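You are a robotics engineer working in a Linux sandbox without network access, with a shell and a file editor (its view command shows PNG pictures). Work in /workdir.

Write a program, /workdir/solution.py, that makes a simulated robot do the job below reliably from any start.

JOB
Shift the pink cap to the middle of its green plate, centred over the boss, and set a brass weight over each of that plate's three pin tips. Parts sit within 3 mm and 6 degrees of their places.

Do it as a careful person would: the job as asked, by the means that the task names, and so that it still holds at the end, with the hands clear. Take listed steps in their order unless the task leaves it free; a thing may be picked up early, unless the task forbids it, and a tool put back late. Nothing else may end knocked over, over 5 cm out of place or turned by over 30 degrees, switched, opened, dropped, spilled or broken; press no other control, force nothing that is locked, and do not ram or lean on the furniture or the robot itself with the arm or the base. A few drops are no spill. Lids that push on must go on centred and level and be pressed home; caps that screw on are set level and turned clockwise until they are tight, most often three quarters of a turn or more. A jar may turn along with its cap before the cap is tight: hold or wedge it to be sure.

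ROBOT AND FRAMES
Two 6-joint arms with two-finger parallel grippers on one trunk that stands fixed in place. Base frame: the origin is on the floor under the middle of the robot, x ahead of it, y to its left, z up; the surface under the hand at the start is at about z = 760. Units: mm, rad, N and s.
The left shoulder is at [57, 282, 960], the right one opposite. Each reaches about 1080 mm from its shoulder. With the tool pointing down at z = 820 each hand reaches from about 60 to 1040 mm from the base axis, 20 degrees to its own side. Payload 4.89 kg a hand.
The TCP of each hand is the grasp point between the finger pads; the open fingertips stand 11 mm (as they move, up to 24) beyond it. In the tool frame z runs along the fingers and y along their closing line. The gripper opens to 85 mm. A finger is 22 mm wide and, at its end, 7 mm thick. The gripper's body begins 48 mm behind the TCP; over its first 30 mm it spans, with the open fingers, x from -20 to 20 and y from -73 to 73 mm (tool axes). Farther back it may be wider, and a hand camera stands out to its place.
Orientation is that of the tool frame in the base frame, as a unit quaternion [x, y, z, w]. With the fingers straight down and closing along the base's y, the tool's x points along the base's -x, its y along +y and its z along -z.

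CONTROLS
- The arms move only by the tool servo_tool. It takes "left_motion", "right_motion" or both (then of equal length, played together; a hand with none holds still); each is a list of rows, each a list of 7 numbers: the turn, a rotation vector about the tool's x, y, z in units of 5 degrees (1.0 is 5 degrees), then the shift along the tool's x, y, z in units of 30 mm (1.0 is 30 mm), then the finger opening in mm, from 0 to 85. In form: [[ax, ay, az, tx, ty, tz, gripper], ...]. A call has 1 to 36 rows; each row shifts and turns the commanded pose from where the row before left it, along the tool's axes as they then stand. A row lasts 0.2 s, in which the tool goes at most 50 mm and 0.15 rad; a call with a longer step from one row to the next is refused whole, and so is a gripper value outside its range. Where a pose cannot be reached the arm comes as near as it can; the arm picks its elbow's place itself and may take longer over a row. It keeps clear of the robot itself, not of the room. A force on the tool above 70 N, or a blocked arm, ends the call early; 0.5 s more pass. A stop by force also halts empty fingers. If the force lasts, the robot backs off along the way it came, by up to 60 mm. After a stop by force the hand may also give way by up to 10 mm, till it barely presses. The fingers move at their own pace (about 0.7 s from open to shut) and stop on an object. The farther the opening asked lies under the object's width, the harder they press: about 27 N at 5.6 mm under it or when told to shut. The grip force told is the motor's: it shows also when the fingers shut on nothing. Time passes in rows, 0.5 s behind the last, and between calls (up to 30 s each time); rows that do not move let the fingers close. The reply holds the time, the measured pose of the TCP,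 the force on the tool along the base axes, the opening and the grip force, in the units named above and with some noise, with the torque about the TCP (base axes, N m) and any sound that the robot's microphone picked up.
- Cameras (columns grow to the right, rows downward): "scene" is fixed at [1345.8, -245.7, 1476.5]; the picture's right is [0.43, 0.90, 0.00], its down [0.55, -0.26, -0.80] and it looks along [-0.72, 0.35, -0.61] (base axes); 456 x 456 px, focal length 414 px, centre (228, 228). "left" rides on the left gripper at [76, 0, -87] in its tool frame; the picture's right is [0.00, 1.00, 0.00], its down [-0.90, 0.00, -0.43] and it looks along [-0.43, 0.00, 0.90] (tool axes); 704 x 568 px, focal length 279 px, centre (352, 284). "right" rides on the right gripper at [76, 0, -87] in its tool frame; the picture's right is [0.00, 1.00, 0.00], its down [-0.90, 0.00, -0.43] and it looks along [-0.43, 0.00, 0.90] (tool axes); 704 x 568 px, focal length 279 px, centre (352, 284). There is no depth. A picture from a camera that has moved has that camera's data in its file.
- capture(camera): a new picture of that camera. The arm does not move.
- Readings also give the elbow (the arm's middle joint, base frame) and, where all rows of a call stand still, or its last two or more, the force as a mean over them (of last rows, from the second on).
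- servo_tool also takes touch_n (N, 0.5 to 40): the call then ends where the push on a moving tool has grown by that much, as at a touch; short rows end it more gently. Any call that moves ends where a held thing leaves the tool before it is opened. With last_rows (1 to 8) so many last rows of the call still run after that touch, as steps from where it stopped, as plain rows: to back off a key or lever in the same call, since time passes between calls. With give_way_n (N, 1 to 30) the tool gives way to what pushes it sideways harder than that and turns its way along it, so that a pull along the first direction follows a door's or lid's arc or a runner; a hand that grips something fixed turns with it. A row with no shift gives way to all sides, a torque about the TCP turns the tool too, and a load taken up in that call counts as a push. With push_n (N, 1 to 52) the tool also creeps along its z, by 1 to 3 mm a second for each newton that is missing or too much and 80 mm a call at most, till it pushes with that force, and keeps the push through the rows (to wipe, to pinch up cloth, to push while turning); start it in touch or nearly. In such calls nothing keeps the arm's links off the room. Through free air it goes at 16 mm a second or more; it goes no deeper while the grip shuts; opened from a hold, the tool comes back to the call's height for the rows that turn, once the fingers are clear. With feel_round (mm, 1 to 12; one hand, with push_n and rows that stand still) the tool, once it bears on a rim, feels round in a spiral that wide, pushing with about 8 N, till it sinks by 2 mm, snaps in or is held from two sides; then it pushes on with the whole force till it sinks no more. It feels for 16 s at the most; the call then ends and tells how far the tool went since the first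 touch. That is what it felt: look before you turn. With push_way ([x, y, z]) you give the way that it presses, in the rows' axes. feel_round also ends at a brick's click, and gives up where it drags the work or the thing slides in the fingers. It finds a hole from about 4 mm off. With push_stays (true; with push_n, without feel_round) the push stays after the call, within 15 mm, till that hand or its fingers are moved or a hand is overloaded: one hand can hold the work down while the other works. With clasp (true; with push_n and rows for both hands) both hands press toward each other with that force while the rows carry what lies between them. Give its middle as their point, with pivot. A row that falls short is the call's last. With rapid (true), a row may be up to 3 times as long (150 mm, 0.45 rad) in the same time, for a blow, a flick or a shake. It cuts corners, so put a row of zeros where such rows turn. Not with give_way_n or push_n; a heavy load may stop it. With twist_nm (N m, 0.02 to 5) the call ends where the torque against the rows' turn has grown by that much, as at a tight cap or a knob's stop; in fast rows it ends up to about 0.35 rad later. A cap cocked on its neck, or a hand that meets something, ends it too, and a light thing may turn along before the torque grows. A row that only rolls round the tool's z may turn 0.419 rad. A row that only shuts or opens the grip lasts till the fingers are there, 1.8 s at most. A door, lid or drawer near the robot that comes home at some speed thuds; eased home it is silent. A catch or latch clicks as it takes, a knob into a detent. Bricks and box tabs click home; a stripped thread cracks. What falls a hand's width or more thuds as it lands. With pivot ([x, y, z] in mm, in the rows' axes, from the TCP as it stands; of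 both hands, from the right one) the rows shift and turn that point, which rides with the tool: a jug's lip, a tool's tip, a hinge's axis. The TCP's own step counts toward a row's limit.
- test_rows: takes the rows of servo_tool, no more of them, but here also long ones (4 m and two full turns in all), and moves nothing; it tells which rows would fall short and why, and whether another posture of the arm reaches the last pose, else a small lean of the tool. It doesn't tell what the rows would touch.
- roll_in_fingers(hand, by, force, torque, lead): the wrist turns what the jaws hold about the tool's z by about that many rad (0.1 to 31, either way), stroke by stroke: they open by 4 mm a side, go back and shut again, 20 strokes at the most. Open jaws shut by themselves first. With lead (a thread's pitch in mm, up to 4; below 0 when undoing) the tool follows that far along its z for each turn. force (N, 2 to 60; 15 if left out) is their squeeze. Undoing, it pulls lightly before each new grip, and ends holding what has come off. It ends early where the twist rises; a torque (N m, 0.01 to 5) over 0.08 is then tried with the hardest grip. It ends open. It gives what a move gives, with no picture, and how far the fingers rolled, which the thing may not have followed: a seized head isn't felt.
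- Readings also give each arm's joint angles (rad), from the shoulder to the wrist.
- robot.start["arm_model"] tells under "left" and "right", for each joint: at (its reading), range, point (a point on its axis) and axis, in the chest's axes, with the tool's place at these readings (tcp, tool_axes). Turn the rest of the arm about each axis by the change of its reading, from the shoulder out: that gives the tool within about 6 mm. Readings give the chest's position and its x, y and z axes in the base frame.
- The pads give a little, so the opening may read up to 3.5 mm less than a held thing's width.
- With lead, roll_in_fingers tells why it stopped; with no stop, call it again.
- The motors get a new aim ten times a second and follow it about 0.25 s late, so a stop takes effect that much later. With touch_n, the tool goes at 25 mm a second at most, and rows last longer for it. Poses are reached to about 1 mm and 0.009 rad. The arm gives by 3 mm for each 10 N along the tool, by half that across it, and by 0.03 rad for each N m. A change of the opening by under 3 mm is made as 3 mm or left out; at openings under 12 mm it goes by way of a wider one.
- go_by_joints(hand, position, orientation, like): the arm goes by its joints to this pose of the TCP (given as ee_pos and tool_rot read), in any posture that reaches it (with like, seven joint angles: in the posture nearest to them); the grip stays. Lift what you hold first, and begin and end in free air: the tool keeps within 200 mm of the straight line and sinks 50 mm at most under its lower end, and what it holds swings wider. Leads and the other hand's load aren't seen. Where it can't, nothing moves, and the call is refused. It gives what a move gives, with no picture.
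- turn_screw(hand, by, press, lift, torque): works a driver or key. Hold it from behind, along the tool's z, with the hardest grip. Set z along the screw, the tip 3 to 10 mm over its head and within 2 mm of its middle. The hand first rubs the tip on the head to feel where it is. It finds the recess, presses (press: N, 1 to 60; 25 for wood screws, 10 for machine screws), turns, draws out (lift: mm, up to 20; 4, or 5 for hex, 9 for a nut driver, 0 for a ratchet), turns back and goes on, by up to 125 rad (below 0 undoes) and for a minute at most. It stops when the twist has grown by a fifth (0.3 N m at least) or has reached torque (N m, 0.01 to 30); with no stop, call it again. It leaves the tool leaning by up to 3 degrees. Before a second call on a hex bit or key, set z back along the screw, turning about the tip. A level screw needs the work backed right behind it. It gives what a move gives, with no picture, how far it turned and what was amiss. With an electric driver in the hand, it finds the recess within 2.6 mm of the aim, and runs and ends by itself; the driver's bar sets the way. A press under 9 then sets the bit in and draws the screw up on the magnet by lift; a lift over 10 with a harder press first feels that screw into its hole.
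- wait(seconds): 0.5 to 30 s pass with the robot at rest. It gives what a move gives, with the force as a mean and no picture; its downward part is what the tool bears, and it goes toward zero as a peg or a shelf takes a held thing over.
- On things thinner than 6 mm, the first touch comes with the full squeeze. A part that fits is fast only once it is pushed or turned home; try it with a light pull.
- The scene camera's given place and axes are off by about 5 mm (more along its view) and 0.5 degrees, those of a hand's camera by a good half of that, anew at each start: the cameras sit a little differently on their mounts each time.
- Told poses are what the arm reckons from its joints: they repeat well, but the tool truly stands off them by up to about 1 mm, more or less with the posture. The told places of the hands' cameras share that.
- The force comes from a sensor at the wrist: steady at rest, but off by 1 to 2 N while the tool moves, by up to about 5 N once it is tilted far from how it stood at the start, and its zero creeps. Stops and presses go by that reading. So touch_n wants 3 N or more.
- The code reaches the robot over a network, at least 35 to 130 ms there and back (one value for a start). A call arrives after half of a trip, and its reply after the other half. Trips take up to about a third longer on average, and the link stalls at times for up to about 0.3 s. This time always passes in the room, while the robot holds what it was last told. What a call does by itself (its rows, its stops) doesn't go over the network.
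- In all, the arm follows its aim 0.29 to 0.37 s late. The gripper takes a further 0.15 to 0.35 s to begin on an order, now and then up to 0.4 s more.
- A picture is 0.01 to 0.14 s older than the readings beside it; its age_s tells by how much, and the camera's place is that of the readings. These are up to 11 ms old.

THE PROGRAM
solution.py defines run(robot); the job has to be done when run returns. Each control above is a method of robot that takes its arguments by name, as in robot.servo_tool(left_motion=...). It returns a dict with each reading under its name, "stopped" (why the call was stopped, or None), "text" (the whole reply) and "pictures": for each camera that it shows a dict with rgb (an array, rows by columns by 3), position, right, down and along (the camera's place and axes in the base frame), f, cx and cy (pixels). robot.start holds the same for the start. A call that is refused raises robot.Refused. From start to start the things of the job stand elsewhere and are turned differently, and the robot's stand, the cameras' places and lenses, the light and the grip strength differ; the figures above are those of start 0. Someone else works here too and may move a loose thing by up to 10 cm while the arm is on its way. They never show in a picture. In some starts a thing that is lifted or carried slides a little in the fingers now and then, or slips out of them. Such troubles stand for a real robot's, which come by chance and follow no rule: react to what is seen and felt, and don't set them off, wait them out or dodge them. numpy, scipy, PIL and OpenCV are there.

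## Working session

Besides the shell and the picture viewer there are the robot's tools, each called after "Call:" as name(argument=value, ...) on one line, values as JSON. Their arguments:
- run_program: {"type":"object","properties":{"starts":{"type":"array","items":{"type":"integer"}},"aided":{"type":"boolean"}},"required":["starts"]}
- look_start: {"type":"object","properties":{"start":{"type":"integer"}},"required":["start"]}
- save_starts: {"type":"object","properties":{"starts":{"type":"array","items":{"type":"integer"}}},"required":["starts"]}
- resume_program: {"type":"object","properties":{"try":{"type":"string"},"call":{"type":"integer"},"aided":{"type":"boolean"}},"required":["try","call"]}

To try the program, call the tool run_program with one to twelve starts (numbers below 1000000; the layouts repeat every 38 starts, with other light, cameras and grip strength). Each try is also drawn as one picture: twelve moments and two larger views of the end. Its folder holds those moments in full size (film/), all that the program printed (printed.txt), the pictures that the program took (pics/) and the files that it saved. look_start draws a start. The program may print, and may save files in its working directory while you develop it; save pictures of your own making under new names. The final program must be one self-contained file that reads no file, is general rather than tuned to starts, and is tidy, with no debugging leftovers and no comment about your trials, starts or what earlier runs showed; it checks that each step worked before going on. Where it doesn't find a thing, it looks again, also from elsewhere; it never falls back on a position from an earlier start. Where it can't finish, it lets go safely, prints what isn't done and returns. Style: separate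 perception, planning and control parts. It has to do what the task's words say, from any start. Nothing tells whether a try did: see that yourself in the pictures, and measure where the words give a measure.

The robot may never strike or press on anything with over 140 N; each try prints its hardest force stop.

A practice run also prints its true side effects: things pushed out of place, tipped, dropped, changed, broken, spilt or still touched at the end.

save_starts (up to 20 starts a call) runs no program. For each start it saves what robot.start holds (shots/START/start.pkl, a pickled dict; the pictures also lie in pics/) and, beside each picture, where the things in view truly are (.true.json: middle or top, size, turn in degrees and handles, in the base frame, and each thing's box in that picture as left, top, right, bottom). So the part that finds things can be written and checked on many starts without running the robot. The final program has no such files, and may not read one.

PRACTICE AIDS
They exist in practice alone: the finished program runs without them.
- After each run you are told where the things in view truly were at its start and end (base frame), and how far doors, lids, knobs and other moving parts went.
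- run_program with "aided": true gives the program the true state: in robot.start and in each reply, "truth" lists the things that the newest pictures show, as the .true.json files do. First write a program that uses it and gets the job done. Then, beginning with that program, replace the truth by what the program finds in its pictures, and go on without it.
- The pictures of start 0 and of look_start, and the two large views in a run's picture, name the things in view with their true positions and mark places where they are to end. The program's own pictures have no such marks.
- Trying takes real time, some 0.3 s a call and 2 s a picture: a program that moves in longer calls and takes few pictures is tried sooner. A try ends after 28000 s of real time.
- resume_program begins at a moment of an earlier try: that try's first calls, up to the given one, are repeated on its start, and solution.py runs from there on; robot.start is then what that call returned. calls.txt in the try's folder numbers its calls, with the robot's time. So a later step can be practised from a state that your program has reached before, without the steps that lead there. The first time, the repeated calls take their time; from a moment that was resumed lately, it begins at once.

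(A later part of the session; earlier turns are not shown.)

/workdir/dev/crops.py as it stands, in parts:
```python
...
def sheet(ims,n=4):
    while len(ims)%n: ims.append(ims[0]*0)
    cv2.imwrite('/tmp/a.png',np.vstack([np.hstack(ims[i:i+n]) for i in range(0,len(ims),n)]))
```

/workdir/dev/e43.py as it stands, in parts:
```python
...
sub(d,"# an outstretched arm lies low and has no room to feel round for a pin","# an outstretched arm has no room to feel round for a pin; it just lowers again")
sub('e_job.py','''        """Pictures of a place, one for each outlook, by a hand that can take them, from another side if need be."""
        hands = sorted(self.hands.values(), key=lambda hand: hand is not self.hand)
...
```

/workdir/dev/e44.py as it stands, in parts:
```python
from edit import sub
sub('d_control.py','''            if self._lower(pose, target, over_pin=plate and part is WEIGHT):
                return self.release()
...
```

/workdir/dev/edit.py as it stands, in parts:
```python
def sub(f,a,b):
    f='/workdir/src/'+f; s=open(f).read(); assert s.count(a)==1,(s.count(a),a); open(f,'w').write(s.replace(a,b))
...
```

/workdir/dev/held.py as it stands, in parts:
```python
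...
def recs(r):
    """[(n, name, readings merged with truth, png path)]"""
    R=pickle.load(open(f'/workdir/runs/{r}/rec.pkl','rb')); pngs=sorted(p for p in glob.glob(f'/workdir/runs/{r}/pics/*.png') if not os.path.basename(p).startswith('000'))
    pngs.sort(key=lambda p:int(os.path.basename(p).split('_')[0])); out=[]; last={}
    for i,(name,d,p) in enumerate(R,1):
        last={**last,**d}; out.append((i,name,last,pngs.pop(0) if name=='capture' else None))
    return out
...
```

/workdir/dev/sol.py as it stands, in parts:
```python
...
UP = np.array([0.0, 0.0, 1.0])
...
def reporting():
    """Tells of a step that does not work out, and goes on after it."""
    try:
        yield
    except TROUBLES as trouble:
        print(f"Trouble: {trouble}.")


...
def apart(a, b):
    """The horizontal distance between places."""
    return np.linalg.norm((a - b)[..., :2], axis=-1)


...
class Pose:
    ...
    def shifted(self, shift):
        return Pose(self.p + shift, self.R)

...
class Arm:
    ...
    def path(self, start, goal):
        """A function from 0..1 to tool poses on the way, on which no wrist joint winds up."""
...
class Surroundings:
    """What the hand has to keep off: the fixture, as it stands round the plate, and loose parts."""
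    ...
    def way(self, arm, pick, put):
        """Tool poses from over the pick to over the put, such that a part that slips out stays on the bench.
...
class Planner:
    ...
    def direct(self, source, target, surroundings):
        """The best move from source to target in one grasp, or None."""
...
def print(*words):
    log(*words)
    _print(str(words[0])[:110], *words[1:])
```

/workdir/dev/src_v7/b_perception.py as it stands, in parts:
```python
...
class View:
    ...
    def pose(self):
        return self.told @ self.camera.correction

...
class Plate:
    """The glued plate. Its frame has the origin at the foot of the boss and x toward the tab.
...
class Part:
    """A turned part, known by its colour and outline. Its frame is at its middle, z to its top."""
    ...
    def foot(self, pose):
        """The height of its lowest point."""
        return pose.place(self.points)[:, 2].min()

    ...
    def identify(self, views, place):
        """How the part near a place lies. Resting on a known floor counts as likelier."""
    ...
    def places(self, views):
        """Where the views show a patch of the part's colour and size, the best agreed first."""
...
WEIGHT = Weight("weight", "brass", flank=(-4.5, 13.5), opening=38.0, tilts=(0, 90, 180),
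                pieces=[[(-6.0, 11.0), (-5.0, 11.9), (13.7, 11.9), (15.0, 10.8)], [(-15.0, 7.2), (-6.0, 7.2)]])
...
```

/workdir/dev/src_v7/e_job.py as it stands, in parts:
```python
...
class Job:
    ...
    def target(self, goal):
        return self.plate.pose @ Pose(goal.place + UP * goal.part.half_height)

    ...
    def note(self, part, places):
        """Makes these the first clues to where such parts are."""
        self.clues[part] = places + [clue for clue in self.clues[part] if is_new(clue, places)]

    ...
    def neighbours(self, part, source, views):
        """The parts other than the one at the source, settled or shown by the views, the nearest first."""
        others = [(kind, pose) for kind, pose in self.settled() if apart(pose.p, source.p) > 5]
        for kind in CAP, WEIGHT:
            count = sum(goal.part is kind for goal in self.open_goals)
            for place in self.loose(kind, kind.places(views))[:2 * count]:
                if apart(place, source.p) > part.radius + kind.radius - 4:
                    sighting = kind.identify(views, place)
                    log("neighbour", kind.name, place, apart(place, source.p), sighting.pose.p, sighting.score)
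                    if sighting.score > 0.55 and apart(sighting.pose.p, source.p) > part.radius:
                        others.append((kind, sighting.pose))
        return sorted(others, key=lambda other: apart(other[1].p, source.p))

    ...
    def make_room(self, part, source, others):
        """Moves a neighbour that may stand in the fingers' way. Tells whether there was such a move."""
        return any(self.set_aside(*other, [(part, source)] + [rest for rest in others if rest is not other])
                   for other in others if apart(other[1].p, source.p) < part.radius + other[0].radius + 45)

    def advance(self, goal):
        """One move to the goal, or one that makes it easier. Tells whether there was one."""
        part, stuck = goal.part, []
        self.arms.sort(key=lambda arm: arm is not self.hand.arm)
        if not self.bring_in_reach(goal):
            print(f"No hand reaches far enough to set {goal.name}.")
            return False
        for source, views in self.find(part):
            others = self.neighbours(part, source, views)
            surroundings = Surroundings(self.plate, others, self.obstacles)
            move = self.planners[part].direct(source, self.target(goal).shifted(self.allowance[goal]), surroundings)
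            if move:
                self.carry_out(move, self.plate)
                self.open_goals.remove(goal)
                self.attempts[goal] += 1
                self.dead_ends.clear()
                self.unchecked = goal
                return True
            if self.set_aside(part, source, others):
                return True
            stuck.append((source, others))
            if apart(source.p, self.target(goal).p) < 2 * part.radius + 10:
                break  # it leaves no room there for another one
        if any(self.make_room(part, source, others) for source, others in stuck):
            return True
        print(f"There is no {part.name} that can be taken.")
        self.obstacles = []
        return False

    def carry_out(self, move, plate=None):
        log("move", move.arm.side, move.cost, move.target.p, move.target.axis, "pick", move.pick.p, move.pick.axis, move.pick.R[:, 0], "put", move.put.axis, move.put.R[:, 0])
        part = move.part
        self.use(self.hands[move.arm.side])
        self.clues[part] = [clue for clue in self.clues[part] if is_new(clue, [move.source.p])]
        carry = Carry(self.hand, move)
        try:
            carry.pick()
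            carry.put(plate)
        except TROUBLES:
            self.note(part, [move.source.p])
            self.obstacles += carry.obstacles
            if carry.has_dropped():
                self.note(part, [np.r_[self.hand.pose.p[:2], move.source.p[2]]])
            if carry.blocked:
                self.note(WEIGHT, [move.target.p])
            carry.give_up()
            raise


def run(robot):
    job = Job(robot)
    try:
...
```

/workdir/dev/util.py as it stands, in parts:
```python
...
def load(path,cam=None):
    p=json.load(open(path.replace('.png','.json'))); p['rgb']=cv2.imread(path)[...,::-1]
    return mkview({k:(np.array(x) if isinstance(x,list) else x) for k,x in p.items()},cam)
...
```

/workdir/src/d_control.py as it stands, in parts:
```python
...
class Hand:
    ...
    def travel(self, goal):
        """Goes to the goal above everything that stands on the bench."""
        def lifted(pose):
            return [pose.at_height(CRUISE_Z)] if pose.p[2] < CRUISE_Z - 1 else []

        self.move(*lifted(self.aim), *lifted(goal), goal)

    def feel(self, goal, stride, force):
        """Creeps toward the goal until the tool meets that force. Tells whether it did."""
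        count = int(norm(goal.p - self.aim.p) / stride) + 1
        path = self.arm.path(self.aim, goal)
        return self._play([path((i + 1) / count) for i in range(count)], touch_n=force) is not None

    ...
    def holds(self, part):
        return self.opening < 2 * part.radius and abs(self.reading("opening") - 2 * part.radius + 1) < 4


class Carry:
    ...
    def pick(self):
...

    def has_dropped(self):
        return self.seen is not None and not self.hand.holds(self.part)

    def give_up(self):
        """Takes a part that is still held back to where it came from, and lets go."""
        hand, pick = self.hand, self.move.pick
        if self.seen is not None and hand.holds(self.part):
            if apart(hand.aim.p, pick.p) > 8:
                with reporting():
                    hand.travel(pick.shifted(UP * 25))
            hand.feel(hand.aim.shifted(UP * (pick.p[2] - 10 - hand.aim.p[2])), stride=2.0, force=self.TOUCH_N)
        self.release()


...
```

Call:
run_program(starts=[15,4,21], aided=true)

```text
start 15: the program ran to its end; ended at 341 s after 152 calls; force stops 0; side effects: none; picture: runs/037_start15/film.png
truly, at the start (base frame, mm): pink cap middle [756.0, 116.0, 773.0], turned -94.0 degrees; brass weight middle [534.0, -179.0, 775.0], turned 91.0 degrees; brass weight middle [649.0, -155.0, 775.0], turned -146.0 degrees; brass weight middle [597.0, -196.0, 775.0], turned 73.0 degrees; ink pad middle [665.0, 295.0, 768.0], turned -90.0 degrees; batch card middle [665.0, 135.0, 760.0], its own corners [[608.0, 65.0, 760.0], [712.0, 57.0, 760.0], [723.0, 205.0, 760.0], [618.0, 212.0, 760.0]], 100% lying open; sponge middle [660.0, -420.0, 776.0]; rubber stamp middle [685.0, 410.0, 799.0], turned -85.0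 degrees; hex key middle [650.0, -35.0, 762.0], turned -65.0 degrees; sample cup middle [710.0, -610.0, 793.0], turned -90.0 degrees; bench scale tare button middle [801.0, -546.0, 779.0], slid to -0.0 (shut 0.0, open 2.0); blank left-hand green plate middle [873.0, -211.0, 767.0], turned -88.0 degrees; glued left-hand green plate middle [1017.0, 126.0, 805.0], turned -90.0 degrees
truly, at the end (base frame, mm): pink cap middle [981.0, 124.0, 815.0], turned -143.0 degrees; brass weight middle [1078.0, 148.0, 817.0], turned 140.0 degrees; brass weight middle [1079.0, 31.0, 817.0], turned -103.0 degrees; brass weight middle [867.0, 31.0, 817.0], turned 97.0 degrees
truly, parts that move: bench scale tare button slides from 0 (shut) to 2 (open) mm: -0 at the start, -0 to -0 on the way, -0 at the end; short fixture drawer slides from 0 (shut) to 420 (open) mm: 0 at the start, 0 to 0 on the way, 0 at the end
Done: the cap and the three weights are in place.

start 4: the program ran to its end; ended at 1805 s after 762 calls; force stops 0; side effects: none; picture: runs/037_start4/film.png
truly, at the start (base frame, mm): pink cap middle [921.0, 164.0, 817.0], turned 55.0 degrees; brass weight middle [690.0, -122.0, 775.0], turned -71.0 degrees; brass weight middle [634.0, -124.0, 775.0], turned -59.0 degrees; brass weight middle [584.0, -67.0, 775.0], turned -69.0 degrees; ink pad middle [715.0, 295.0, 768.0], turned -90.0 degrees; rubber stamp middle [735.0, 410.0, 799.0], turned -85.0 degrees; batch card middle [715.0, 135.0, 760.0], its own corners [[658.0, 65.0, 760.0], [762.0, 57.0, 760.0], [773.0, 205.0, 760.0], [668.0, 212.0, 760.0]], 100% lying open; hex key middle [700.0, -35.0, 762.0], turned -65.0 degrees; sponge middle [710.0, -420.0, 776.0]
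truly, at the end (base frame, mm): pink cap middle [1035.0, 124.0, 815.0], turned 61.0 degrees; brass weight middle [1128.0, 30.0, 817.0], turned 7.0 degrees; brass weight middle [1128.0, 148.0, 817.0], turned 30.0 degrees; brass weight middle [1037.0, 113.0, 840.0], turned -91.0 degrees
truly, parts that move: short fixture drawer slides from 0 (shut) to 420 (open) mm: 0 at the start, 0 to 159.4 on the way, 0 at the end
1 (left hand): the held thing left the tool.
Trouble: stopped in row 12 (left hand): the held thing left the tool.
Trouble: the weight does not come to rest at its place.
Trouble: the weight does not come to rest at its place.
Trouble: the cap is no longer where it was seen.
Trouble: the cap is no longer where it was seen.
Trouble: the cap is no longer where it was seen.
Trouble: the cap is no longer where it was seen.
Trouble: the cap is no longer where it was seen.
Trouble: the cap is no longer where it was seen.
Trouble: the cap is no longer where it was seen.
Trouble: the cap is no longer where it was seen.
Trouble: the cap is no longer where it was seen.
Trouble: the cap is no longer where it was seen.
Trouble: the cap is no longer where it was seen.
Trouble: the cap is no longer where it was seen.
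Trouble: the cap is no longer where it was seen.
Trouble: the cap is no longer where it was seen.
Trouble: the cap is no longer where it was seen.
Trouble: the cap is no longer where it was seen.
Trouble: the cap is no longer where it was seen.
Trouble: the cap is no longer where it was seen.
Trouble: the cap is no longer where it was seen.
Trouble: the cap is no longer where it was seen.
Trouble: the cap is no longer where it was seen.
Trouble: the cap is no longer where it was seen.
Trouble: the cap is no longer where it was seen.
Trouble: the cap is no longer where it was seen.
Trouble: the cap is no longer where it was seen.
Trouble: the cap is no longer where it was seen.
Trouble: the cap is no longer where it was seen.
Trouble: the cap is no longer where it was seen.
Trouble: the cap is no longer where it was seen.
Trouble: the cap is no longer where it was seen.
Trouble: the cap is no longer where it was seen.
Trouble: the cap is no longer where it was seen.
Trouble: the cap is no longer where it was seen.
Trouble: the cap is no longer where it was seen.
Trouble: the cap is no longer where it was seen.
Trouble: the cap is no longer where it was seen.
Trouble: the cap is no longer where it was seen.
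Trouble: the cap is no longer where it was seen.
Trouble: the cap is no longer where it was seen.
Trouble: the cap is no longer where it was seen.
Trouble: the cap is no longer where it was seen.
Trouble: the cap is no longer where it was seen.
Trouble: the cap is no longer where it was seen.
Trouble: the cap is no longer where it was seen.
Trouble: the cap is no longer where it was seen.
Not done: the cap over the boss; a weight over the near corner pin.

start 21: the program ran to its end; ended at 283 s after 130 calls; force stops 0; side effects: none; picture: runs/037_start21/film.png
truly, at the start (base frame, mm): pink cap middle [834.0, 62.0, 816.0], turned -161.0 degrees; brass weight middle [460.0, -104.0, 775.0], turned 111.0 degrees; brass weight middle [480.0, -348.0, 775.0], turned -147.0 degrees; brass weight middle [568.0, -184.0, 775.0], turned -47.0 degrees; sponge middle [560.0, -420.0, 776.0]; batch card middle [565.0, 135.0, 760.0], its own corners [[507.0, 65.0, 760.0], [612.0, 58.0, 760.0], [623.0, 205.0, 760.0], [518.0, 212.0, 760.0]], 100% lying open; sample cup middle [610.0, -610.0, 793.0], turned -90.0 degrees; bench scale tare button middle [701.0, -546.0, 779.0], slid to -0.0 (shut 0.0, open 2.0); blank left-hand green plate middle [773.0, -211.0, 767.0], turned -88.0 degrees; ink pad middle [565.0, 295.0, 768.0], turned -90.0 degrees; hex key middle [550.0, -35.0, 762.0], turned -65.0 degrees; bench scale middle [800.0, -475.0, 769.0], turned -90.0 degrees; rubber stamp middle [585.0, 410.0, 799.0], turned -85.0 degrees
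truly, at the end (base frame, mm): pink cap middle [881.0, 124.0, 815.0], turned -155.0 degrees; brass weight middle [978.0, 31.0, 817.0], turned 150.0 degrees; brass weight middle [767.0, 31.0, 817.0], turned -114.0 degrees; brass weight middle [979.0, 148.0, 817.0], turned -17.0 degrees; sample cup middle [610.0, -610.0, 793.0], turned -90.0 degrees; scrap tin middle [535.0, -785.0, 785.0], turned -90.0 degrees; sponge middle [560.0, -420.0, 776.0]; sample cup middle [650.0, -695.0, 793.0], turned -90.0 degrees; rubber stamp middle [585.0, 410.0, 799.0], turned -85.0 degrees
truly, parts that move: bench scale tare button slides from 0 (shut) to 2 (open) mm: -0 at the start, -0 to -0 on the way, -0 at the end; short fixture drawer slides from 0 (shut) to 420 (open) mm: 0 at the start, 0 to 0.5 on the way, 0.2 at the end
Done: the cap and the three weights are in place.
```

```bash
cd /workdir && cp dev/clean_v7.py solution.py; grep -h "^slid\|^put\|^round2" runs/037_start15/log.txt | head -20 | cut -c1-90; echo; grep -v "^calib\|^neigh\|^bare" runs/037_start4/log.txt | cut -c1-150 | sed -n 1,125p
```

```text
slid [-1.02  0.35 11.44] 0.01
put cap True [-0.08  0.36  6.49] slack 140.63
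slid [ 0.5  -0.15 12.73] 0.0
put cap True [-0.26 -0.14 27.37] slack 29.04
slid [-0.34  0.03 -5.28] 0.01
put cap True [-0.24  0.19  0.62] slack 27.07
slid [-1.08  0.63 -1.62] 0.0
put weight True [-0.23  0.15 15.66] slack 2.29
round2 True [-0.23  0.2  15.71] [-3.6, 1.3, 3.5]
slid [ 0.72 -0.65 -2.56] 0.0
put weight True [ 0.07 -0.19  1.92] slack 5.23
round2 True [ 0.1  -0.2   1.25] [-2.0, -0.6, 5.0]
slid [ 0.    0.97 -7.69] 0.0
put weight True [0.   0.   7.14] slack 25.4
round2 True [-1.    0.68  7.23] [-1.4, 0.3, 2.9]
slid [-0.22 -0.94 -4.12] 0.0
put weight True [-0.05 -0.13  2.32] slack 25.76
round2 True [-1.03 -0.83  1.66] [-1.1, 0.1, 4.3]
slid [-0.59  1.1   3.69] 0.0
put weight True [-0.77  0.74 20.35] slack 27.32

inspect cap [914.99 174.63 812.  ] [920.67 164.65 816.  ] [921.27 164.84 817.63] [-0.05  0.    1.  ] 0.93
move left 6.84 [1032.68  124.82  815.3 ] [-0.  0.  1.] pick [920.14 165.31 829.1 ] [ 0.48 -0.36 -0.8 ] [ 0.61 -0.52  0.6 ] put [ 0.48 -0.31 -0.82] [ 0
pick cap [-0.01  0.35 -0.66] held [-8.01  0.7  10.92] planned [-5.8   0.26 10.  ] 73.3 31.1
slid [ -0.42  -0.21 -13.52] 0.0
put cap True [ 0.32  0.37 -1.47] slack 29.16
audit the cap over the boss [-0.23  0.51 -0.15] 0.92
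drawer 160.0 [ -0.7  158.76   0.  ] None [-5.3, -6.8, 5.0]
drawer seen 158.76 159.56
inspect weight [ 687.57 -118.33  784.  ] [ 689.63 -121.42  784.  ] [ 690.77 -121.77  775.69] [-0.  0.  1.] 1.08
move left 9.74 [1129.64  190.9   817.3 ] [-0.  0.  1.] pick [ 691.55 -106.88  793.07] [-0.04 -0.82 -0.57] [-0.03 -0.57  0.82] put [ 0.79 -0.21 -0.57] 
pick weight [ 0.11  0.41 -0.04] held [-7.33  0.68 22.38] planned [-5.45  0.09 22.53] 23.9 30.5
slid [-1.12  1.35 -9.31] 0.0
put weight True [-0.48  0.86  7.28] slack -0.33
round [-0.48  0.86  7.28] stopped in row 8 (left hand): the force on the tool changed by as much as was asked; the commanded pose now lies on the row'
round2 True [-0.58  0.89  7.08] [-1.3, -0.5, -0.8]
slid [ 0.7  -1.22 -2.5 ] 0.0
put weight True [-0.12 -0.07  2.99] slack 1.84
round [-0.12 -0.07  2.99] stopped in row 16 (left hand): the force on the tool changed by as much as was asked; the commanded pose now lies on the row
round2 True [-0.02  0.43  1.89] [-0.7, -1.0, -1.1]
drawer 0.0 [  -0.85 -160.8    -0.9 ] None [-1.8, 3.6, -4.1]
drawer seen -1.24 0.17
audit the cap over the boss [-0.19  0.31  0.01] 0.92
audit a weight over the far corner pin [ 0.13 -0.07  0.34] 0.96
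drawer 160.0 [ -0.8  159.16   0.4 ] None [-5.6, -6.3, 2.7]
drawer seen 159.16 159.8
inspect weight [583.13 -63.35 784.  ] [584.4  -67.52 780.  ] [585.3  -66.61 775.61] [-0. -0.  1.] 1.11
move left 10.7 [1129.75  308.44  817.3 ] [-0.  0.  1.] pick [587.32 -47.38 793.65] [-0.09 -0.81 -0.57] [-0.06 -0.57  0.82] put [ 0.78  0.25 -0.57] [0.
pick weight [-0.23  0.04 -0.14] held [-5.44  0.67 27.67] planned [-3.68 -0.23 26.2 ] 23.9 31.1
Trouble: stopped in row 18 (left hand): the held thing left the tool.
inspect weight [713.8  152.2  775.61] [700.92  88.81 776.  ] [703.77  88.43 772.49] [-0.99 -0.11 -0.  ] 1.06
move left 11.16 [1129.75  308.44  817.3 ] [-0.  0.  1.] pick [685.83  86.47 791.82] [ 0.57  0.06 -0.82] [-0.81 -0.09 -0.57] put [ 0.78  0.25 -0.57] [0
pick weight [-0.26  0.22 -0.03] held [-4.18  0.74 25.73] planned [-3.88 -0.25 26.32] 23.9 31.7
slid [-0.18 -0.2  -2.69] 0.0
put weight True [-8.57 -0.35  3.53] slack -7.6
round [-8.57 -0.35  3.53] stopped in row 17 (left hand): the force on the tool changed by as much as was asked; the commanded pose now lies on the row
round2 True [-8.57 -0.35  3.53] [-1.3, -1.8, -0.8]
slid [-0.63 -0.09 -2.94] 0.0
put weight True [-8.07 -0.45  0.47] slack -7.99
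slid [-0.18  0.18 -2.  ] 0.0
put weight True [-9.66 -0.29 -1.  ] slack -8.77
Trouble: stopped in row 34 (left hand): the held thing left the tool.
Trouble: the weight does not come to rest at its place.
inspect weight [703.77  88.43 772.49] [699.34  88.   776.  ] [702.6   88.06 772.59] [-1.  -0.1 -0. ] 1.07
move left 11.16 [1129.75  308.44  817.3 ] [-0.  0.  1.] pick [684.64  86.28 791.92] [ 0.57  0.06 -0.82] [-0.82 -0.08 -0.57] put [ 0.78  0.25 -0.57] [0
pick weight [-0.08  0.08 -0.01] held [-2.94  0.84 25.52] planned [-3.74 -0.08 26.23] 23.6 30.8
slid [-0.22  0.13 -2.38] 0.0
put weight True [-8.59  0.69  4.71] slack -7.48
round [-8.59  0.69  4.71] stopped in row 15 (left hand): the force on the tool changed by as much as was asked; the commanded pose now lies on the row
round2 True [-8.59  0.69  4.71] [-0.5, -1.9, -0.9]
slid [-0.74 -0.38 -3.88] 0.0
put weight True [-8.42 -0.45  0.31] slack -8.06
slid [-0.59  0.16 -2.38] 0.0
put weight True [-10.2   -0.15  -1.27] slack -8.85
Trouble: the weight does not come to rest at its place.
inspect weight [702.6   88.06 772.59] [698.1   90.26 776.  ] [701.28  90.46 772.51] [-1.  -0.1 -0. ] 1.06
move left 11.16 [1129.75  308.44  817.3 ] [-0.  0.  1.] pick [683.32  88.7  791.84] [ 0.57  0.06 -0.82] [-0.82 -0.08 -0.57] put [ 0.78  0.25 -0.57] [0
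pick weight [-0.49  0.08  0.05] held [-3.18  0.81 26.23] planned [-4.08 -0.12 26.46] 23.6 31.4
slid [-0.54  0.16 -1.06] 0.0
put weight True [-7.36  1.02  6.53] slack -7.52
round [-7.36  1.02  6.53] stopped in row 15 (left hand): the force on the tool changed by as much as was asked; the commanded pose now lies on the row
round2 True [-7.8   2.    5.26] [2.2, 0.3, -0.8]
slid [-0.54 -0.54 -3.38] 0.0
put weight True [-8.44  0.75  2.92] slack -8.49
round [-8.44  0.75  2.92] stopped in row 17 (left hand): the force on the tool changed by as much as was asked; the commanded pose now lies on the row
round2 True [-8.18  0.53  2.74] [0.7, 0.6, -0.1]
slid [-0.05  0.54 -3.25] 0.0
put weight True [-8.35  1.01  0.12] slack -8.18
Trouble: the weight does not come to rest at its place.
inspect weight [701.28  90.46 772.51] [698.7   91.73 776.  ] [701.79  91.71 772.71] [-1.   -0.09 -0.  ] 1.05
move left 11.16 [1129.75  308.44  817.3 ] [-0.  0.  1.] pick [683.81  90.13 792.05] [ 0.57  0.05 -0.82] [-0.82 -0.07 -0.57] put [ 0.78  0.25 -0.57] [0
pick weight [-0.38  0.11  0.  ] held [-4.15  0.76 26.07] planned [-3.98 -0.15 26.4 ] 23.6 31.0
slid [ 0.38  0.09 -1.38] 0.0
put weight True [-8.46  1.11  2.15] slack -7.6
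round [-8.46  1.11  2.15] stopped in row 18 (left hand): the force on the tool changed by as much as was asked; the commanded pose now lies on the row
round2 True [-8.42  0.98  2.16] [0.3, -1.4, 0.3]
slid [ 0.38 -0.07 -0.62] 0.0
put weight True [-8.21  0.51  1.45] slack -7.46
round [-8.21  0.51  1.45] stopped in row 20 (left hand): the force on the tool changed by as much as was asked; the commanded pose now lies on the row
round2 True [-8.47  0.71  1.46] [0.3, -2.0, 0.3]
slid [ 1.06  0.43 -1.12] 0.0
put weight True [-6.23  0.04  1.75] slack -6.33
round [-6.23  0.04  1.75] stopped in row 19 (left hand): the force on the tool changed by as much as was asked; the commanded pose now lies on the row
round2 True [-6.54  0.18  0.55] [-0.7, -1.9, -0.3]
Trouble: the weight does not come to rest at its place.
inspect weight [701.79  91.71 772.71] [699.46  90.99 776.  ] [702.85  91.05 772.59] [-0.99 -0.12 -0.  ] 1.08
move left 11.15 [1129.75  308.44  817.3 ] [-0.  0.  1.] pick [684.94  88.88 791.93] [ 0.57  0.07 -0.82] [-0.81 -0.1  -0.57] put [ 0.78  0.25 -0.57] [0
pick weight [-0.52  0.49 -0.08] held [-4.33  0.78 25.8 ] planned [-4.07 -0.55 26.45] 23.6 31.5
slid [-0.59  0.29 -1.5 ] 0.0
put weight True [-8.26  0.15  6.05] slack -8.42
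round [-8.26  0.15  6.05] stopped in row 15 (left hand): the force on the tool changed by as much as was asked; the commanded pose now lies on the row
round2 True [-9.16  0.15  6.15] [-1.3, -1.7, -0.5]
slid [ 0.29 -0.02 -0.12] 0.0
put weight True [-8.33 -0.25  5.77] slack -8.47
round [-8.33 -0.25  5.77] stopped in row 17 (left hand): the force on the tool changed by as much as was asked; the commanded pose now lies on the row
round2 True [-8.33 -0.25  5.77] [-1.0, -1.9, -0.7]
slid [ 0.07 -0.25 -1.31] 0.0
put weight True [-8.65  0.01  4.58] slack -8.25
round [-8.65  0.01  4.58] stopped in row 17 (left hand): the force on the tool changed by as much as was asked; the commanded pose now lies on the row
round2 True [-9.05 -0.09  4.58] [-1.0, -2.0, -0.4]
Trouble: the weight does not come to rest at its place.
inspect weight [702.85  91.05 772.59] [705.49  92.86 776.  ] [708.74  92.98 772.67] [-0.99 -0.13 -0.  ] 1.05
move left 11.15 [1129.75  308.44  817.3 ] [-0.  0.  1.] pick [690.85  90.63 792.01] [ 0.57  0.07 -0.82] [-0.81 -0.11 -0.57] put [ 0.78  0.25 -0.57] [0
pick weight [-0.67 -0.04 -0.01] held [-4.33  0.71 26.76] planned [-4.24 -0.05 26.57] 23.6 31.0
Trouble: stopped in row 11 (left hand): the held thing left the tool.
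inspect weight [749.3  228.8  772.67] [771.7  224.76 772.  ] [773.15 224.69 772.54] [-0.85  0.53  0.  ] 1.06
move left 11.29 [1129.75  308.44  817.3 ] [-0.  0.  1.] pick [757.87 234.29 791.87] [ 0.49 -0.31 -0.82] [-0.69  0.44 -0.57] put [ 0.78  0.25 -0.57] [0
pick weight [-0.9   0.3  -0.02] held [-6.76  2.04 27.6 ] planned [-4.44  0.23 26.72] 23.9 30.9
slid [-0.34  1.06 -1.81] 0.0
put weight True [-8.42  0.29  3.59] slack -7.58
round [-8.42  0.29  3.59] stopped in row 17 (left hand): the force on the tool changed by as much as was asked; the commanded pose now lies on the row
round2 True [-8.32  0.19  3.59] [-1.0, -1.8, -0.1]
slid [ 0.43  0.27 -1.94] 0.0
put weight True [-8.19  0.67  1.35] slack -7.22
round [-8.19  0.67  1.35] stopped in row 19 (left hand): the force on the tool changed by as much as was asked; the commanded pose now lies on the row
round2 True [-8.19  0.67  1.35] [-0.5, -1.4, -0.9]
slid [ 0.25  0.13 -0.56] 0.0
put weight True [-8.41  0.1   0.97] slack -7.55
Trouble: stopped in row 12 (left hand): the held thing left the tool.
Trouble: the weight does not come to rest at its place.
inspect weight [585.3  -66.61 775.61] [ 635.53 -123.09  780.  ] [ 635.04 -123.29  775.57] [0. 0. 1.] 1.12
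move left 10.59 [1129.75  308.44  817.3 ] [-0.  0.  1.] pick [ 629.07 -104.9   793.61] [ 0.25 -0.78 -0.57] [ 0.18 -0.55  0.82] put [ 0.78  0.25 -0.57]
pick weight [-0.04  0.34 -0.05] held [-5.28  0.66 26.73] planned [-3.5   0.07 26.46] 23.6 31.4
slid [-2.03  1.28 -7.19] 0.0
put weight True [ 0.14 -0.52 14.27] slack 1.13
round [ 0.14 -0.52 14.27] stopped in row 6 (left hand): the force on the tool changed by as much as was asked; the commanded pose now lies on the row'
```

```bash
cd /workdir && grep -v "^calib\|^bare\|^round" runs/037_start4/log.txt | cut -c1-150 | awk '/no longer/{n++} n<2' | tail -32; sed -n '/^class Part/,/def fit(self/p' src/b_perception.py | sed -n 1,200p | grep -n "def \|^class" ; sed -n '/def places/,/^    def [a-z_]*(self, v/p' src/b_perception.py | head -40; sed -n 329,392p src/b_perception.py
```

```text
slid [ 0.25  0.13 -0.56] 0.0
put weight True [-8.41  0.1   0.97] slack -7.55
Trouble: stopped in row 12 (left hand): the held thing left the tool.
Trouble: the weight does not come to rest at its place.
inspect weight [585.3  -66.61 775.61] [ 635.53 -123.09  780.  ] [ 635.04 -123.29  775.57] [0. 0. 1.] 1.12
move left 10.59 [1129.75  308.44  817.3 ] [-0.  0.  1.] pick [ 629.07 -104.9   793.61] [ 0.25 -0.78 -0.57] [ 0.18 -0.55  0.82] put [ 0.78  0.25 -0.57]
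pick weight [-0.04  0.34 -0.05] held [-5.28  0.66 26.73] planned [-3.5   0.07 26.46] 23.6 31.4
slid [-2.03  1.28 -7.19] 0.0
put weight True [ 0.14 -0.52 14.27] slack 1.13
slid [ 1.51 -1.31  1.56] 0.0
put weight True [ 0.43 -0.23  7.17] slack 3.56
slid [ 0.   -0.07  1.31] 0.0
put weight True [ 0.02 -0.03  7.82] slack 4.31
Trouble: the weight does not come to rest at its place.
inspect weight [ 635.04 -123.29  775.57] [ 636.75 -128.07  780.  ] [ 637.46 -127.27  775.67] [0. 0. 1.] 1.11
move left 10.59 [1129.75  308.44  817.3 ] [-0.  0.  1.] pick [ 631.49 -108.88  793.71] [ 0.25 -0.78 -0.57] [ 0.18 -0.55  0.82] put [ 0.78  0.25 -0.57]
pick weight [ 0.15 -0.3  -0.07] held [-4.29  0.51 27.11] planned [-3.88  0.05 25.92] 23.6 31.3
slid [-2.45  0.88 -8.25] 0.0
put weight True [-0.    0.07 11.78] slack 2.55
slid [ 2.12 -0.97 -0.25] 0.0
put weight True [-0.25  0.3   2.91] slack 4.85
drawer 0.0 [  -0.85 -159.24   -0.5 ] None [-8.6, 3.2, -2.3]
drawer seen 0.56 0.02
audit the cap over the boss [ 2.98 -0.16 -0.15] 0.77
audit the cap over the boss [ 2.96 -0.11 -0.05] 0.77
audit a weight over the far corner pin [ 0.11 -0.21  0.21] 0.95
audit a weight over the pin of the far side [-0.15 -0.27  0.19] 0.93
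inspect cap [1032.68  124.82  815.3 ] [1034.35  127.9   812.  ] [1035.59  124.68  815.42] [-0. -0.  1.] 0.84
move left 8.53 [1032.68  124.82  815.3 ] [-0.  0.  1.] pick [1034.96  125.09  826.94] [ 0.48 -0.31 -0.82] [ 0.69 -0.45  0.57] put [ 0.48 -0.31 -0.82] 
Trouble: the cap is no longer where it was seen.
inspect cap [1035.59  124.68  815.42] [1034.39  127.83  812.  ] [1035.38  124.84  815.45] [-0. -0.  1.] 0.85
move left 8.52 [1032.68  124.82  815.3 ] [-0.  0.  1.] pick [1034.75  125.24  826.97] [ 0.48 -0.31 -0.82] [ 0.69 -0.45  0.57] put [ 0.48 -0.31 -0.82] 
1:class Part:
7:    def __init__(self, name, colour, pieces, flank, opening, tilts):
18:    def foot(self, pose):
22:    def resting(self, place, axis, floor):
26:    def outline(self, view, pose, count=72):
47:    def edges(self, view, pixels, normals, reach):
64:    def support(self, view, pose):
71:    def fit(self, views, guess, spread, turn, reach=5.0):
    def places(self, views):
        """Where the views show a patch of the part's colour and size, the best agreed first."""
        heights = np.arange(BENCH_Z, Plate.HEIGHT + 45, 4.0)
        patches = [[pixel for pixel, area in view.blobs(self.colour) if self._has_size(view, pixel, area)]
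                   for view in views]
        rays = [(view.pose.p, np.array([view.ray(pixel) for pixel in pixels]))
                for view, pixels in zip(views, patches) if pixels]

        def agreement(place):
            misses = [np.linalg.norm(np.cross(ways, place - eye), axis=1).min() for eye, ways in rays]
            return sum(1 / (1 + (miss / self.radius) ** 2) for miss in misses) - 5e-4 * abs(place[2] - BENCH_Z - 15)

        ranked = sorted((max((view.on_level(pixel, z) for z in heights), key=agreement)
                         for view, pixels in zip(views, patches) for pixel in pixels), key=agreement, reverse=True)
        places = []
        for place in ranked:
            if is_new(place, places, 1.6 * self.radius):
                places.append(place)
        return places

    def _has_size(self, view, pixel, area):
    def fit_resting(self, views, guess, reach=5.0):
        """A fit in which the part keeps the guess's height and tilt."""
        if abs(guess.axis[2]) > 0.5:
            return self.fit(views, guess, (10.0, 10.0, 0.2), 0.002, reach)
        return self.fit(views, Pose.along(guess.p, guess.axis), (0.2, 10.0, 10.0), (0.5, 0.002), reach)

    def likeness(self, views, pose):
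        """What the inside of the outline says for this pose, to be added to its support."""
        return 0.0

    def identify(self, views, place):
        """How the part near a place lies. Resting on a known floor counts as likelier."""
        def judged(sighting, bonus=0.0):
            return Sighting(sighting.pose, sighting.score + bonus + self.likeness(views, sighting.pose))

        reach = 0.7 * self.radius
        axes = [UP, -UP] + [level(a) + UP * rise for rise in (-1, 0, 1) for a in np.arange(6) * np.pi / 3]
        rough = max((self.fit(views, Pose.along(place, axis), 10.0, 0.5, reach) for axis in axes),
                    key=lambda sighting: sighting.score).pose
        options = [judged(self.fit(views, pose, 10.0, 0.5)) for pose in (rough, rough.flipped())]
        sideways = level(np.arctan2(rough.axis[1], rough.axis[0]))
        for floor, likelihood in self.FLOORS.items():
            for axis in UP, -UP, sideways, -sideways:
                guess = self.resting(rough.p, axis, floor)
                if abs(guess.p[2] - rough.p[2]) < 16:
                    bonus = self.RESTING_BONUS * likelihood + 0.04 * (axis is UP)
                    options.append(judged(self.fit_resting(views, guess, reach), bonus))
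        return max(options, key=lambda sighting: sighting.score)

    def places(self, views):
        """Where the views show a patch of the part's colour and size, the best agreed first."""
        heights = np.arange(BENCH_Z, Plate.HEIGHT + 45, 4.0)
        patches = [[pixel for pixel, area in view.blobs(self.colour) if self._has_size(view, pixel, area)]
                   for view in views]
        rays = [(view.pose.p, np.array([view.ray(pixel) for pixel in pixels]))
                for view, pixels in zip(views, patches) if pixels]

        def agreement(place):
            misses = [np.linalg.norm(np.cross(ways, place - eye), axis=1).min() for eye, ways in rays]
            return sum(1 / (1 + (miss / self.radius) ** 2) for miss in misses) - 5e-4 * abs(place[2] - BENCH_Z - 15)

        ranked = sorted((max((view.on_level(pixel, z) for z in heights), key=agreement)
                         for view, pixels in zip(views, patches) for pixel in pixels), key=agreement, reverse=True)
        places = []
        for place in ranked:
            if is_new(place, places, 1.6 * self.radius):
                places.append(place)
        return places

    def _has_size(self, view, pixel, area):
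        place = view.on_level(pixel, BENCH_Z + 30)
        if place is None:
            return False
        return 0.2 < area / cv2.contourArea(cv2.convexHull(view.project(place + self.points).astype(np.float32))) < 2.6

    def fills(self, view, pose):
        """The share of the part's picture that has its colour or is lost in glare."""
        pixels = view.project(pose.place(np.stack([self.points * share for share in (0.3, 0.55, 0.8)])))
        return float(((view.sample(self.colour, pixels) > -0.05) | (view.sample("rgb", pixels).min(-1) > 190)).mean())

    def follow(self, view, guess, beside, upward):
        """The exact place in a close view, for a guess that may be off by about so much."""
        return self.fit([view], guess, max(beside, upward), 0.002).pose
```

```bash
cd /workdir/dev && grep -n "FLOORS\|RESTING_BONUS" ../src/b_perception.py; cat > t43.py <<'EOF'
from held import *
R=recs('037_start4'); pics=[(i,p) for i,n,d,p in R if p]
last=pics[-7:]
for i,p in last: print(i,os.path.basename(p))
vs=[load(p) for i,p in last]
for a in (1,4):
    views=vs[a:a+2]
    print([v.told.p.round() for v in views])
    for pl in WEIGHT.places(views)[:5]:
        s=WEIGHT.identify(views,pl); print(pl,s.pose.p,s.pose.axis,round(s.score,2),round(WEIGHT.foot(s.pose),1))
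sheet([cv2.imread(p) for i,p in last[1:4]],3)
EOF
python t43.py
```

```text
233:    FLOORS = {BENCH_Z: 1.0, Plate.HEIGHT: 1.0, BENCH_Z + 4.7: 0.45}  # how likely each is; the last is the blank plate
234:    RESTING_BONUS = 0.06
350:        for floor, likelihood in self.FLOORS.items():
354:                    bonus = self.RESTING_BONUS * likelihood + 0.04 * (axis is UP)
411:    RESTING_BONUS = 0.15
742 805_left.png
746 809_left.png
748 811_left.png
750 813_left.png
754 817_left.png
756 819_left.png
758 821_left.png
[array([1056.,  265., 1007.]), array([ 904.,   80., 1006.])]
[1132.84   33.89  816.  ] [1132.3    33.61  813.36] [ 0.01 -0.02  1.  ] 0.77 798.2
[1130.94  151.27  820.  ] [1130.51  151.33  815.72] [0. 0. 1.] 0.95 800.7
[1041.55  116.48  840.  ] [1040.23  115.89  836.33] [1.   0.   0.01] 0.6 824.4
[array([1057.,  266., 1008.]), array([ 904.,   80., 1005.])]
[1130.75  151.    820.  ] [1130.43  150.91  815.61] [0. 0. 1.] 0.98 800.6
[1132.53   33.65  816.  ] [1132.1    33.28  813.44] [ 0.01 -0.02  1.  ] 0.79 798.3
[1041.32  116.1   840.  ] [1040.07  115.56  836.4 ] [1.   0.01 0.02] 0.62 824.4
```

View /tmp/a.png

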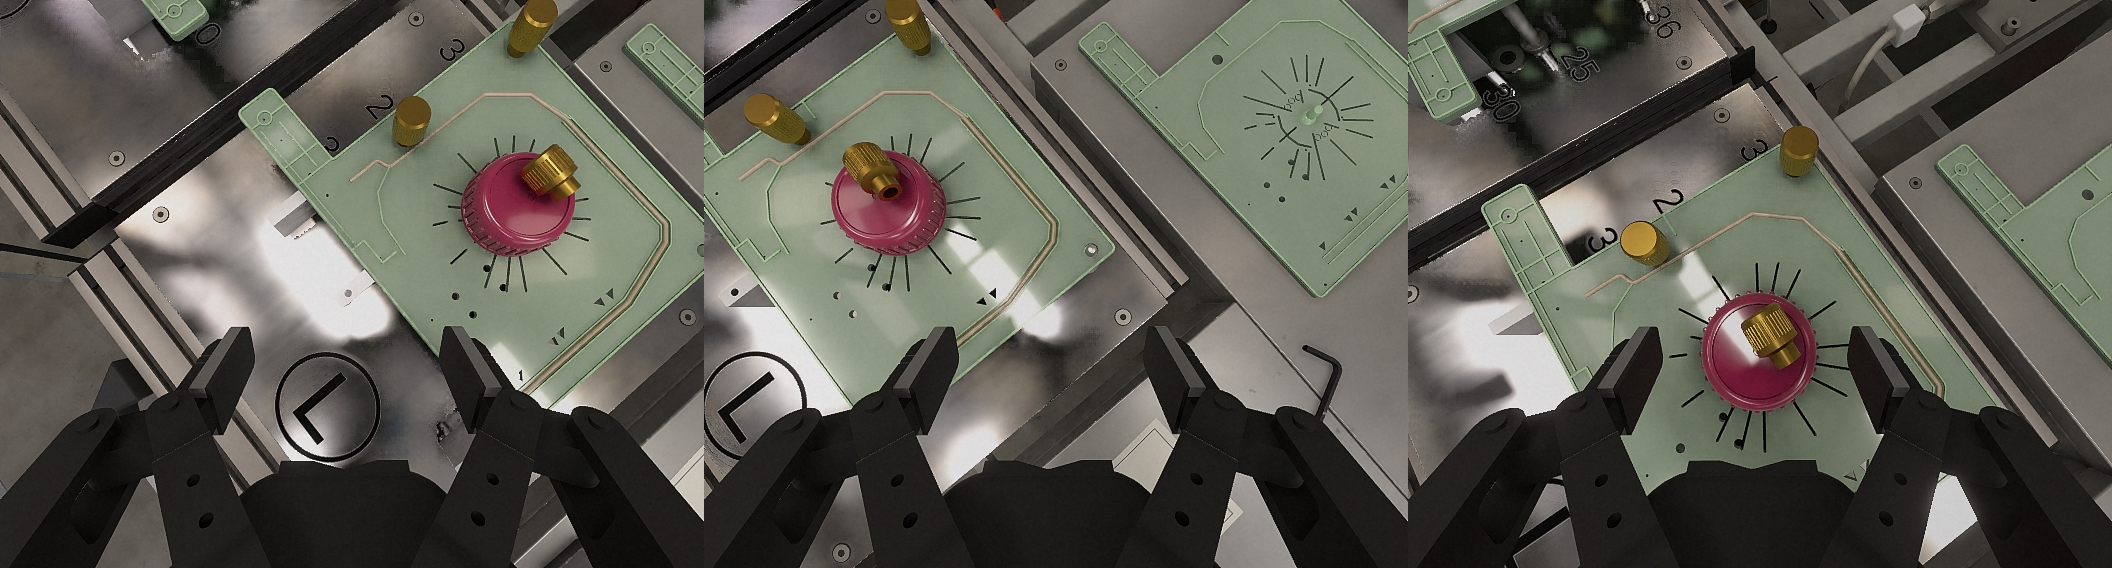

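```bash
cd /workdir && sed -n '/^class View/,/^class Plate/p' src/b_perception.py | head -75; sed -n 228,299p src/b_perception.py
```

```text
class View:
    """One picture, with its camera's geometry and the colour cues drawn from it."""

    def __init__(self, picture, camera):
        self.camera, self.f = camera, picture["f"]
        self.middle = np.array([picture["cx"], picture["cy"]]) - 0.5
        axes = np.column_stack([picture[k] for k in ("right", "down", "along")])
        self.told = Pose(picture["position"], Rotation.from_matrix(axes).as_matrix())
        rgb = cv2.GaussianBlur(np.asarray(picture["rgb"], np.float32), (0, 0), 0.5)
        self.size = np.array(rgb.shape[1::-1])
        logs = np.log(rgb + 8)
        lit = logs[..., 0] > np.median(logs[..., 0])
        cast = np.median(logs[lit] - logs[lit].mean(1, keepdims=True), axis=0)
        red, green, blue = np.moveaxis(logs - np.clip(cast, -0.05, 0.05), -1, 0)
        self.maps = {
            "light": logs.mean(-1),
            "rgb": rgb,
            "warm": red - green,
            "green": green - (red + blue) / 2,
            "pink": np.minimum(red - green - 0.26, 0.45 * (red - green) - (green - blue) - 0.08),
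            "brass": np.minimum(green - blue - 0.3, 2 * np.minimum(
                red - green + 0.04, 0.85 * (green - blue) - (red - green))),
        }

    @property
    def pose(self):
        return self.told @ self.camera.correction

    def project(self, points, pose=None):
        q = (pose or self.pose).local(points)
        return q[..., :2] / np.maximum(q[..., 2:], 1.0) * self.f + self.middle

    def ray(self, pixel):
        return unit(self.pose.R @ np.r_[(pixel - self.middle) / self.f, 1.0])

    def on_level(self, pixel, z):
        """Where the pixel's ray comes down to this height, or None."""
        ray, origin = self.ray(pixel), self.pose.p
        return origin + ray * (z - origin[2]) / ray[2] if ray[2] < -0.2 and origin[2] > z else None

    def shows(self, pixels):
        return ((pixels > 1) & (pixels < self.size - 2)).all(-1)

    def sample(self, name, pixels):
        """A colour cue at a two-dimensional array of pixels."""
        return cv2.remap(self.maps[name], pixels.astype(np.float32), None, cv2.INTER_LINEAR,
                         borderMode=cv2.BORDER_REPLICATE)

    def blobs(self, name):
        """Middle and area of each patch of this colour."""
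        mask = cv2.morphologyEx((self.maps[name] > 0).astype(np.uint8), cv2.MORPH_OPEN, np.ones((3, 3)))
        _, _, stats, middles = cv2.connectedComponentsWithStats(mask)
        return list(zip(middles[1:], stats[1:, cv2.CC_STAT_AREA]))


def robust_step(misfit, offset, spread, scale):
    """One reweighted Gauss-Newton step for misfit(step), in pixels, with a prior.

    The parameters stand off their prior by offset, and the prior has the given spread.
    """
    r = misfit(np.zeros(len(spread)))
    slopes = np.column_stack([(misfit(e) - r) / 1e-4 for e in np.eye(len(spread)) * 1e-4])
    weights = 1 / (1 + (r / scale) ** 2) ** 2
    normal = slopes.T @ (slopes * weights[:, None]) + np.diag(1 / spread ** 2)
    return -np.linalg.solve(normal, slopes.T @ (weights * r) + offset / spread ** 2)


# ---- The plate -----------------------------------------------------------------------

class Plate:


class Part:
    """A turned part, known by its colour and outline. Its frame is at its middle, z to its top."""

    FLOORS = {BENCH_Z: 1.0, Plate.HEIGHT: 1.0, BENCH_Z + 4.7: 0.45}  # how likely each is; the last is the blank plate
    RESTING_BONUS = 0.06

    def __init__(self, name, colour, pieces, flank, opening, tilts):
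        """Each piece is convex and given as rings (z, radius); the flank is the span of z to grip.

        The tilts (degrees from upright) are those at which it may be set down on the bench.
        """
        self.name, self.colour, self.flank, self.opening, self.tilts = name, colour, flank, opening, tilts
        circle = level(np.arange(40) * np.pi / 20)
        self.pieces = [np.concatenate([circle * r + UP * z for z, r in rings]) for rings in pieces]
        self.points = np.concatenate(self.pieces)
        self.radius, self.half_height = self.points[:, 0].max(), self.points[:, 2].max()

    def foot(self, pose):
        """The height of its lowest point."""
        return pose.place(self.points)[:, 2].min()

    def resting(self, place, axis, floor):
        pose = Pose.along(place, axis)
        return pose.shifted(UP * (floor - self.foot(pose)))

    def outline(self, view, pose, count=72):
        """Points of the part that lie on its outline in the view, and the outline's normals."""
        flat = [view.project(pose.place(piece)).astype(np.float32) for piece in self.pieces]
        orders = [cv2.convexHull(pixels, returnPoints=False).ravel() for pixels in flat]
        hulls = [pixels[order] for pixels, order in zip(flat, orders)]
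        spacing = max(cv2.arcLength(hull, True) for hull in hulls) / count
        points, normals = [], []
        for piece, order, hull in zip(self.pieces, orders, hulls):
            sides = np.roll(hull, -1, 0) - hull
            lengths = np.linalg.norm(sides, axis=1) + 1e-9
            ends = np.cumsum(lengths)
            at = np.arange(0, ends[-1], spacing + 1e-6)
            k = np.searchsorted(ends, at)
            share = (1 - (ends[k] - at) / lengths[k])[:, None]
            pixels = hull[k] + sides[k] * share
            free = np.array([all(other is hull or cv2.pointPolygonTest(other, pixel, True) < -0.5
                                 for other in hulls) for pixel in pixels.tolist()])
            points.append((piece[order[k]] * (1 - share) + piece[np.roll(order, -1)[k]] * share)[free])
            normals.append((sides[k, ::-1] * [1, -1] / lengths[k, None])[free])
        return np.concatenate(points), np.concatenate(normals)

    def edges(self, view, pixels, normals, reach):
        """How far along each normal the part's colour ends; NaN where it doesn't within reach."""
        if not len(pixels):
            return np.zeros(0)
        step, rim = 0.5, 5
        across = np.arange(-int(reach / step) - rim, int(reach / step) + rim + 1) * step
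        lines = pixels[:, None] + across[:, None] * normals[:, None]
        inside = view.sample(self.colour, lines) > 0
        ends = inside[:, :-2 * rim] & inside[:, rim:-rim] & ~inside[:, rim + 1:1 - rim] & ~inside[:, 2 * rim:]
        i, j = np.arange(len(lines)), np.where(ends, abs(across[rim:-rim]), np.inf).argmin(1) + rim
        ramp = view.sample("rgb", lines[i[:, None], j[:, None] + np.arange(-rim, rim + 1)])
        ramp -= ramp[:, -2:].mean(1, keepdims=True)
        contrast = ramp[:, :2].mean(1, keepdims=True)
        cover = np.clip((ramp * contrast).sum(2) / ((contrast ** 2).sum(2) + 1e-6), 0, 1)
        gaps = across[j] + step * (cover.sum(1) - rim - 0.5)
        return np.where(ends.any(1) & view.shows(lines[i, j]), gaps, np.nan)

    def support(self, view, pose):
        """How well the view bears out the outline, from 0 to 1."""
        points, normals = self.outline(view, pose)
        gaps = self.edges(view, view.project(pose.place(points)), normals, 4)
        tolerance = 0.9 + 0.4 * view.f / norm(pose.p - view.pose.p)
        return float(np.nansum(np.exp(-0.5 * (gaps / tolerance) ** 2)) / max(len(gaps), 1))
```

```bash
cd /workdir/dev && cat res.py; cat > e45.py <<'EOF'
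from edit import sub
sub('b_perception.py','''    RESTING_BONUS = 0.15
''','''    FLOORS = {**Part.FLOORS, Plate.HEIGHT + 26.0: 1.0}  # it may also have fallen on the cap
    RESTING_BONUS = 0.15
''')
sub('d_control.py','''    def has_dropped(self):
        return self.seen is not None and not self.hand.holds(self.part)

''','')
sub('d_control.py','''        if self.seen is not None and hand.holds(self.part):
            if apart(hand.aim.p, pick.p) > 8:
                with reporting():
                    hand.travel(pick.shifted(UP * 25))
            hand.feel(''','''        if self.seen and hand.holds(self.part) and apart(hand.aim.p, pick.p) > 8:
            with reporting():
                hand.travel(pick.shifted(UP * 25))
        if self.seen and hand.holds(self.part):
            hand.feel(''')
sub('e_job.py','''            if carry.has_dropped():
                self.note(part, [np.r_[self.hand.pose.p[:2], move.source.p[2]]])
            if carry.blocked:
                self.note(WEIGHT, [move.target.p])
            carry.give_up()
''','''            carry.give_up()
            if carry.seen:  # dropped or set down, it lies about under the hand
                self.note(part, [np.r_[self.hand.pose.p[:2], move.source.p[2]]])
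            if carry.blocked:
                self.note(WEIGHT, [move.target.p])
''')
sub('e_job.py','''                if apart(place, source.p) > part.radius + kind.radius - 4:
''','''                if kind is not part or apart(place, source.p) > 2 * part.radius - 4:
''')
sub('e_job.py','''                    if sighting.score > 0.55 and apart(sighting.pose.p, source.p) > part.radius:
''','''                    if sighting.score > 0.55 and (kind is not part or apart(sighting.pose.p, source.p) > part.radius):
''')
sub('e_job.py','''            surroundings = Surroundings(self.plate, others, self.obstacles)
            move = self.planners[part].direct(''','''            if any(apart(pose.p, source.p) < part.radius and kind.foot(pose) > source.p[2] for kind, pose in others):
                return self.make_room(part, source, others)  # something lies on it
            surroundings = Surroundings(self.plate, others, self.obstacles)
            move = self.planners[part].direct(''')
sub('e_job.py','''        """Moves a neighbour that may stand in the fingers' way. Tells whether there was such a move."""''','''        """Moves a neighbour that may be in the fingers' way. Tells whether there was such a move."""''')
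EOF
python e45.py && sh build.sh && python t43.py | tail -8; nproc
```

```text
import sys,glob,re,os
for r in sys.argv[1:]:
  for d in sorted(glob.glob(f'/workdir/runs/{r}*'),key=lambda d:int(d.split('start')[1])):
    L=open(d+'/log.txt').read().splitlines()
    print(os.path.basename(d),open(d+'/calls.txt').read().splitlines()[-1],'|',L[-1][:40] if L else '')
    for l in L:
        if re.match('Trouble|Not |round|Traceback|\\w*Error',l): print('     ',l[:170])
[array([1056.,  265., 1007.]), array([ 904.,   80., 1006.])]
[1132.84   33.89  816.  ] [1132.3    33.61  813.36] [ 0.01 -0.02  1.  ] 0.77 798.2
[1130.94  151.27  820.  ] [1130.51  151.33  815.72] [0. 0. 1.] 0.95 800.7
[1041.55  116.48  840.  ] [1040.23  115.89  836.33] [1.   0.   0.01] 0.6 824.4
[array([1057.,  266., 1008.]), array([ 904.,   80., 1005.])]
[1130.75  151.    820.  ] [1130.43  150.91  815.61] [0. 0. 1.] 0.98 800.6
[1132.53   33.65  816.  ] [1132.1    33.28  813.44] [ 0.01 -0.02  1.  ] 0.79 798.3
[1041.32  116.1   840.  ] [1040.07  115.56  836.4 ] [1.   0.01 0.02] 0.62 824.4
2
```

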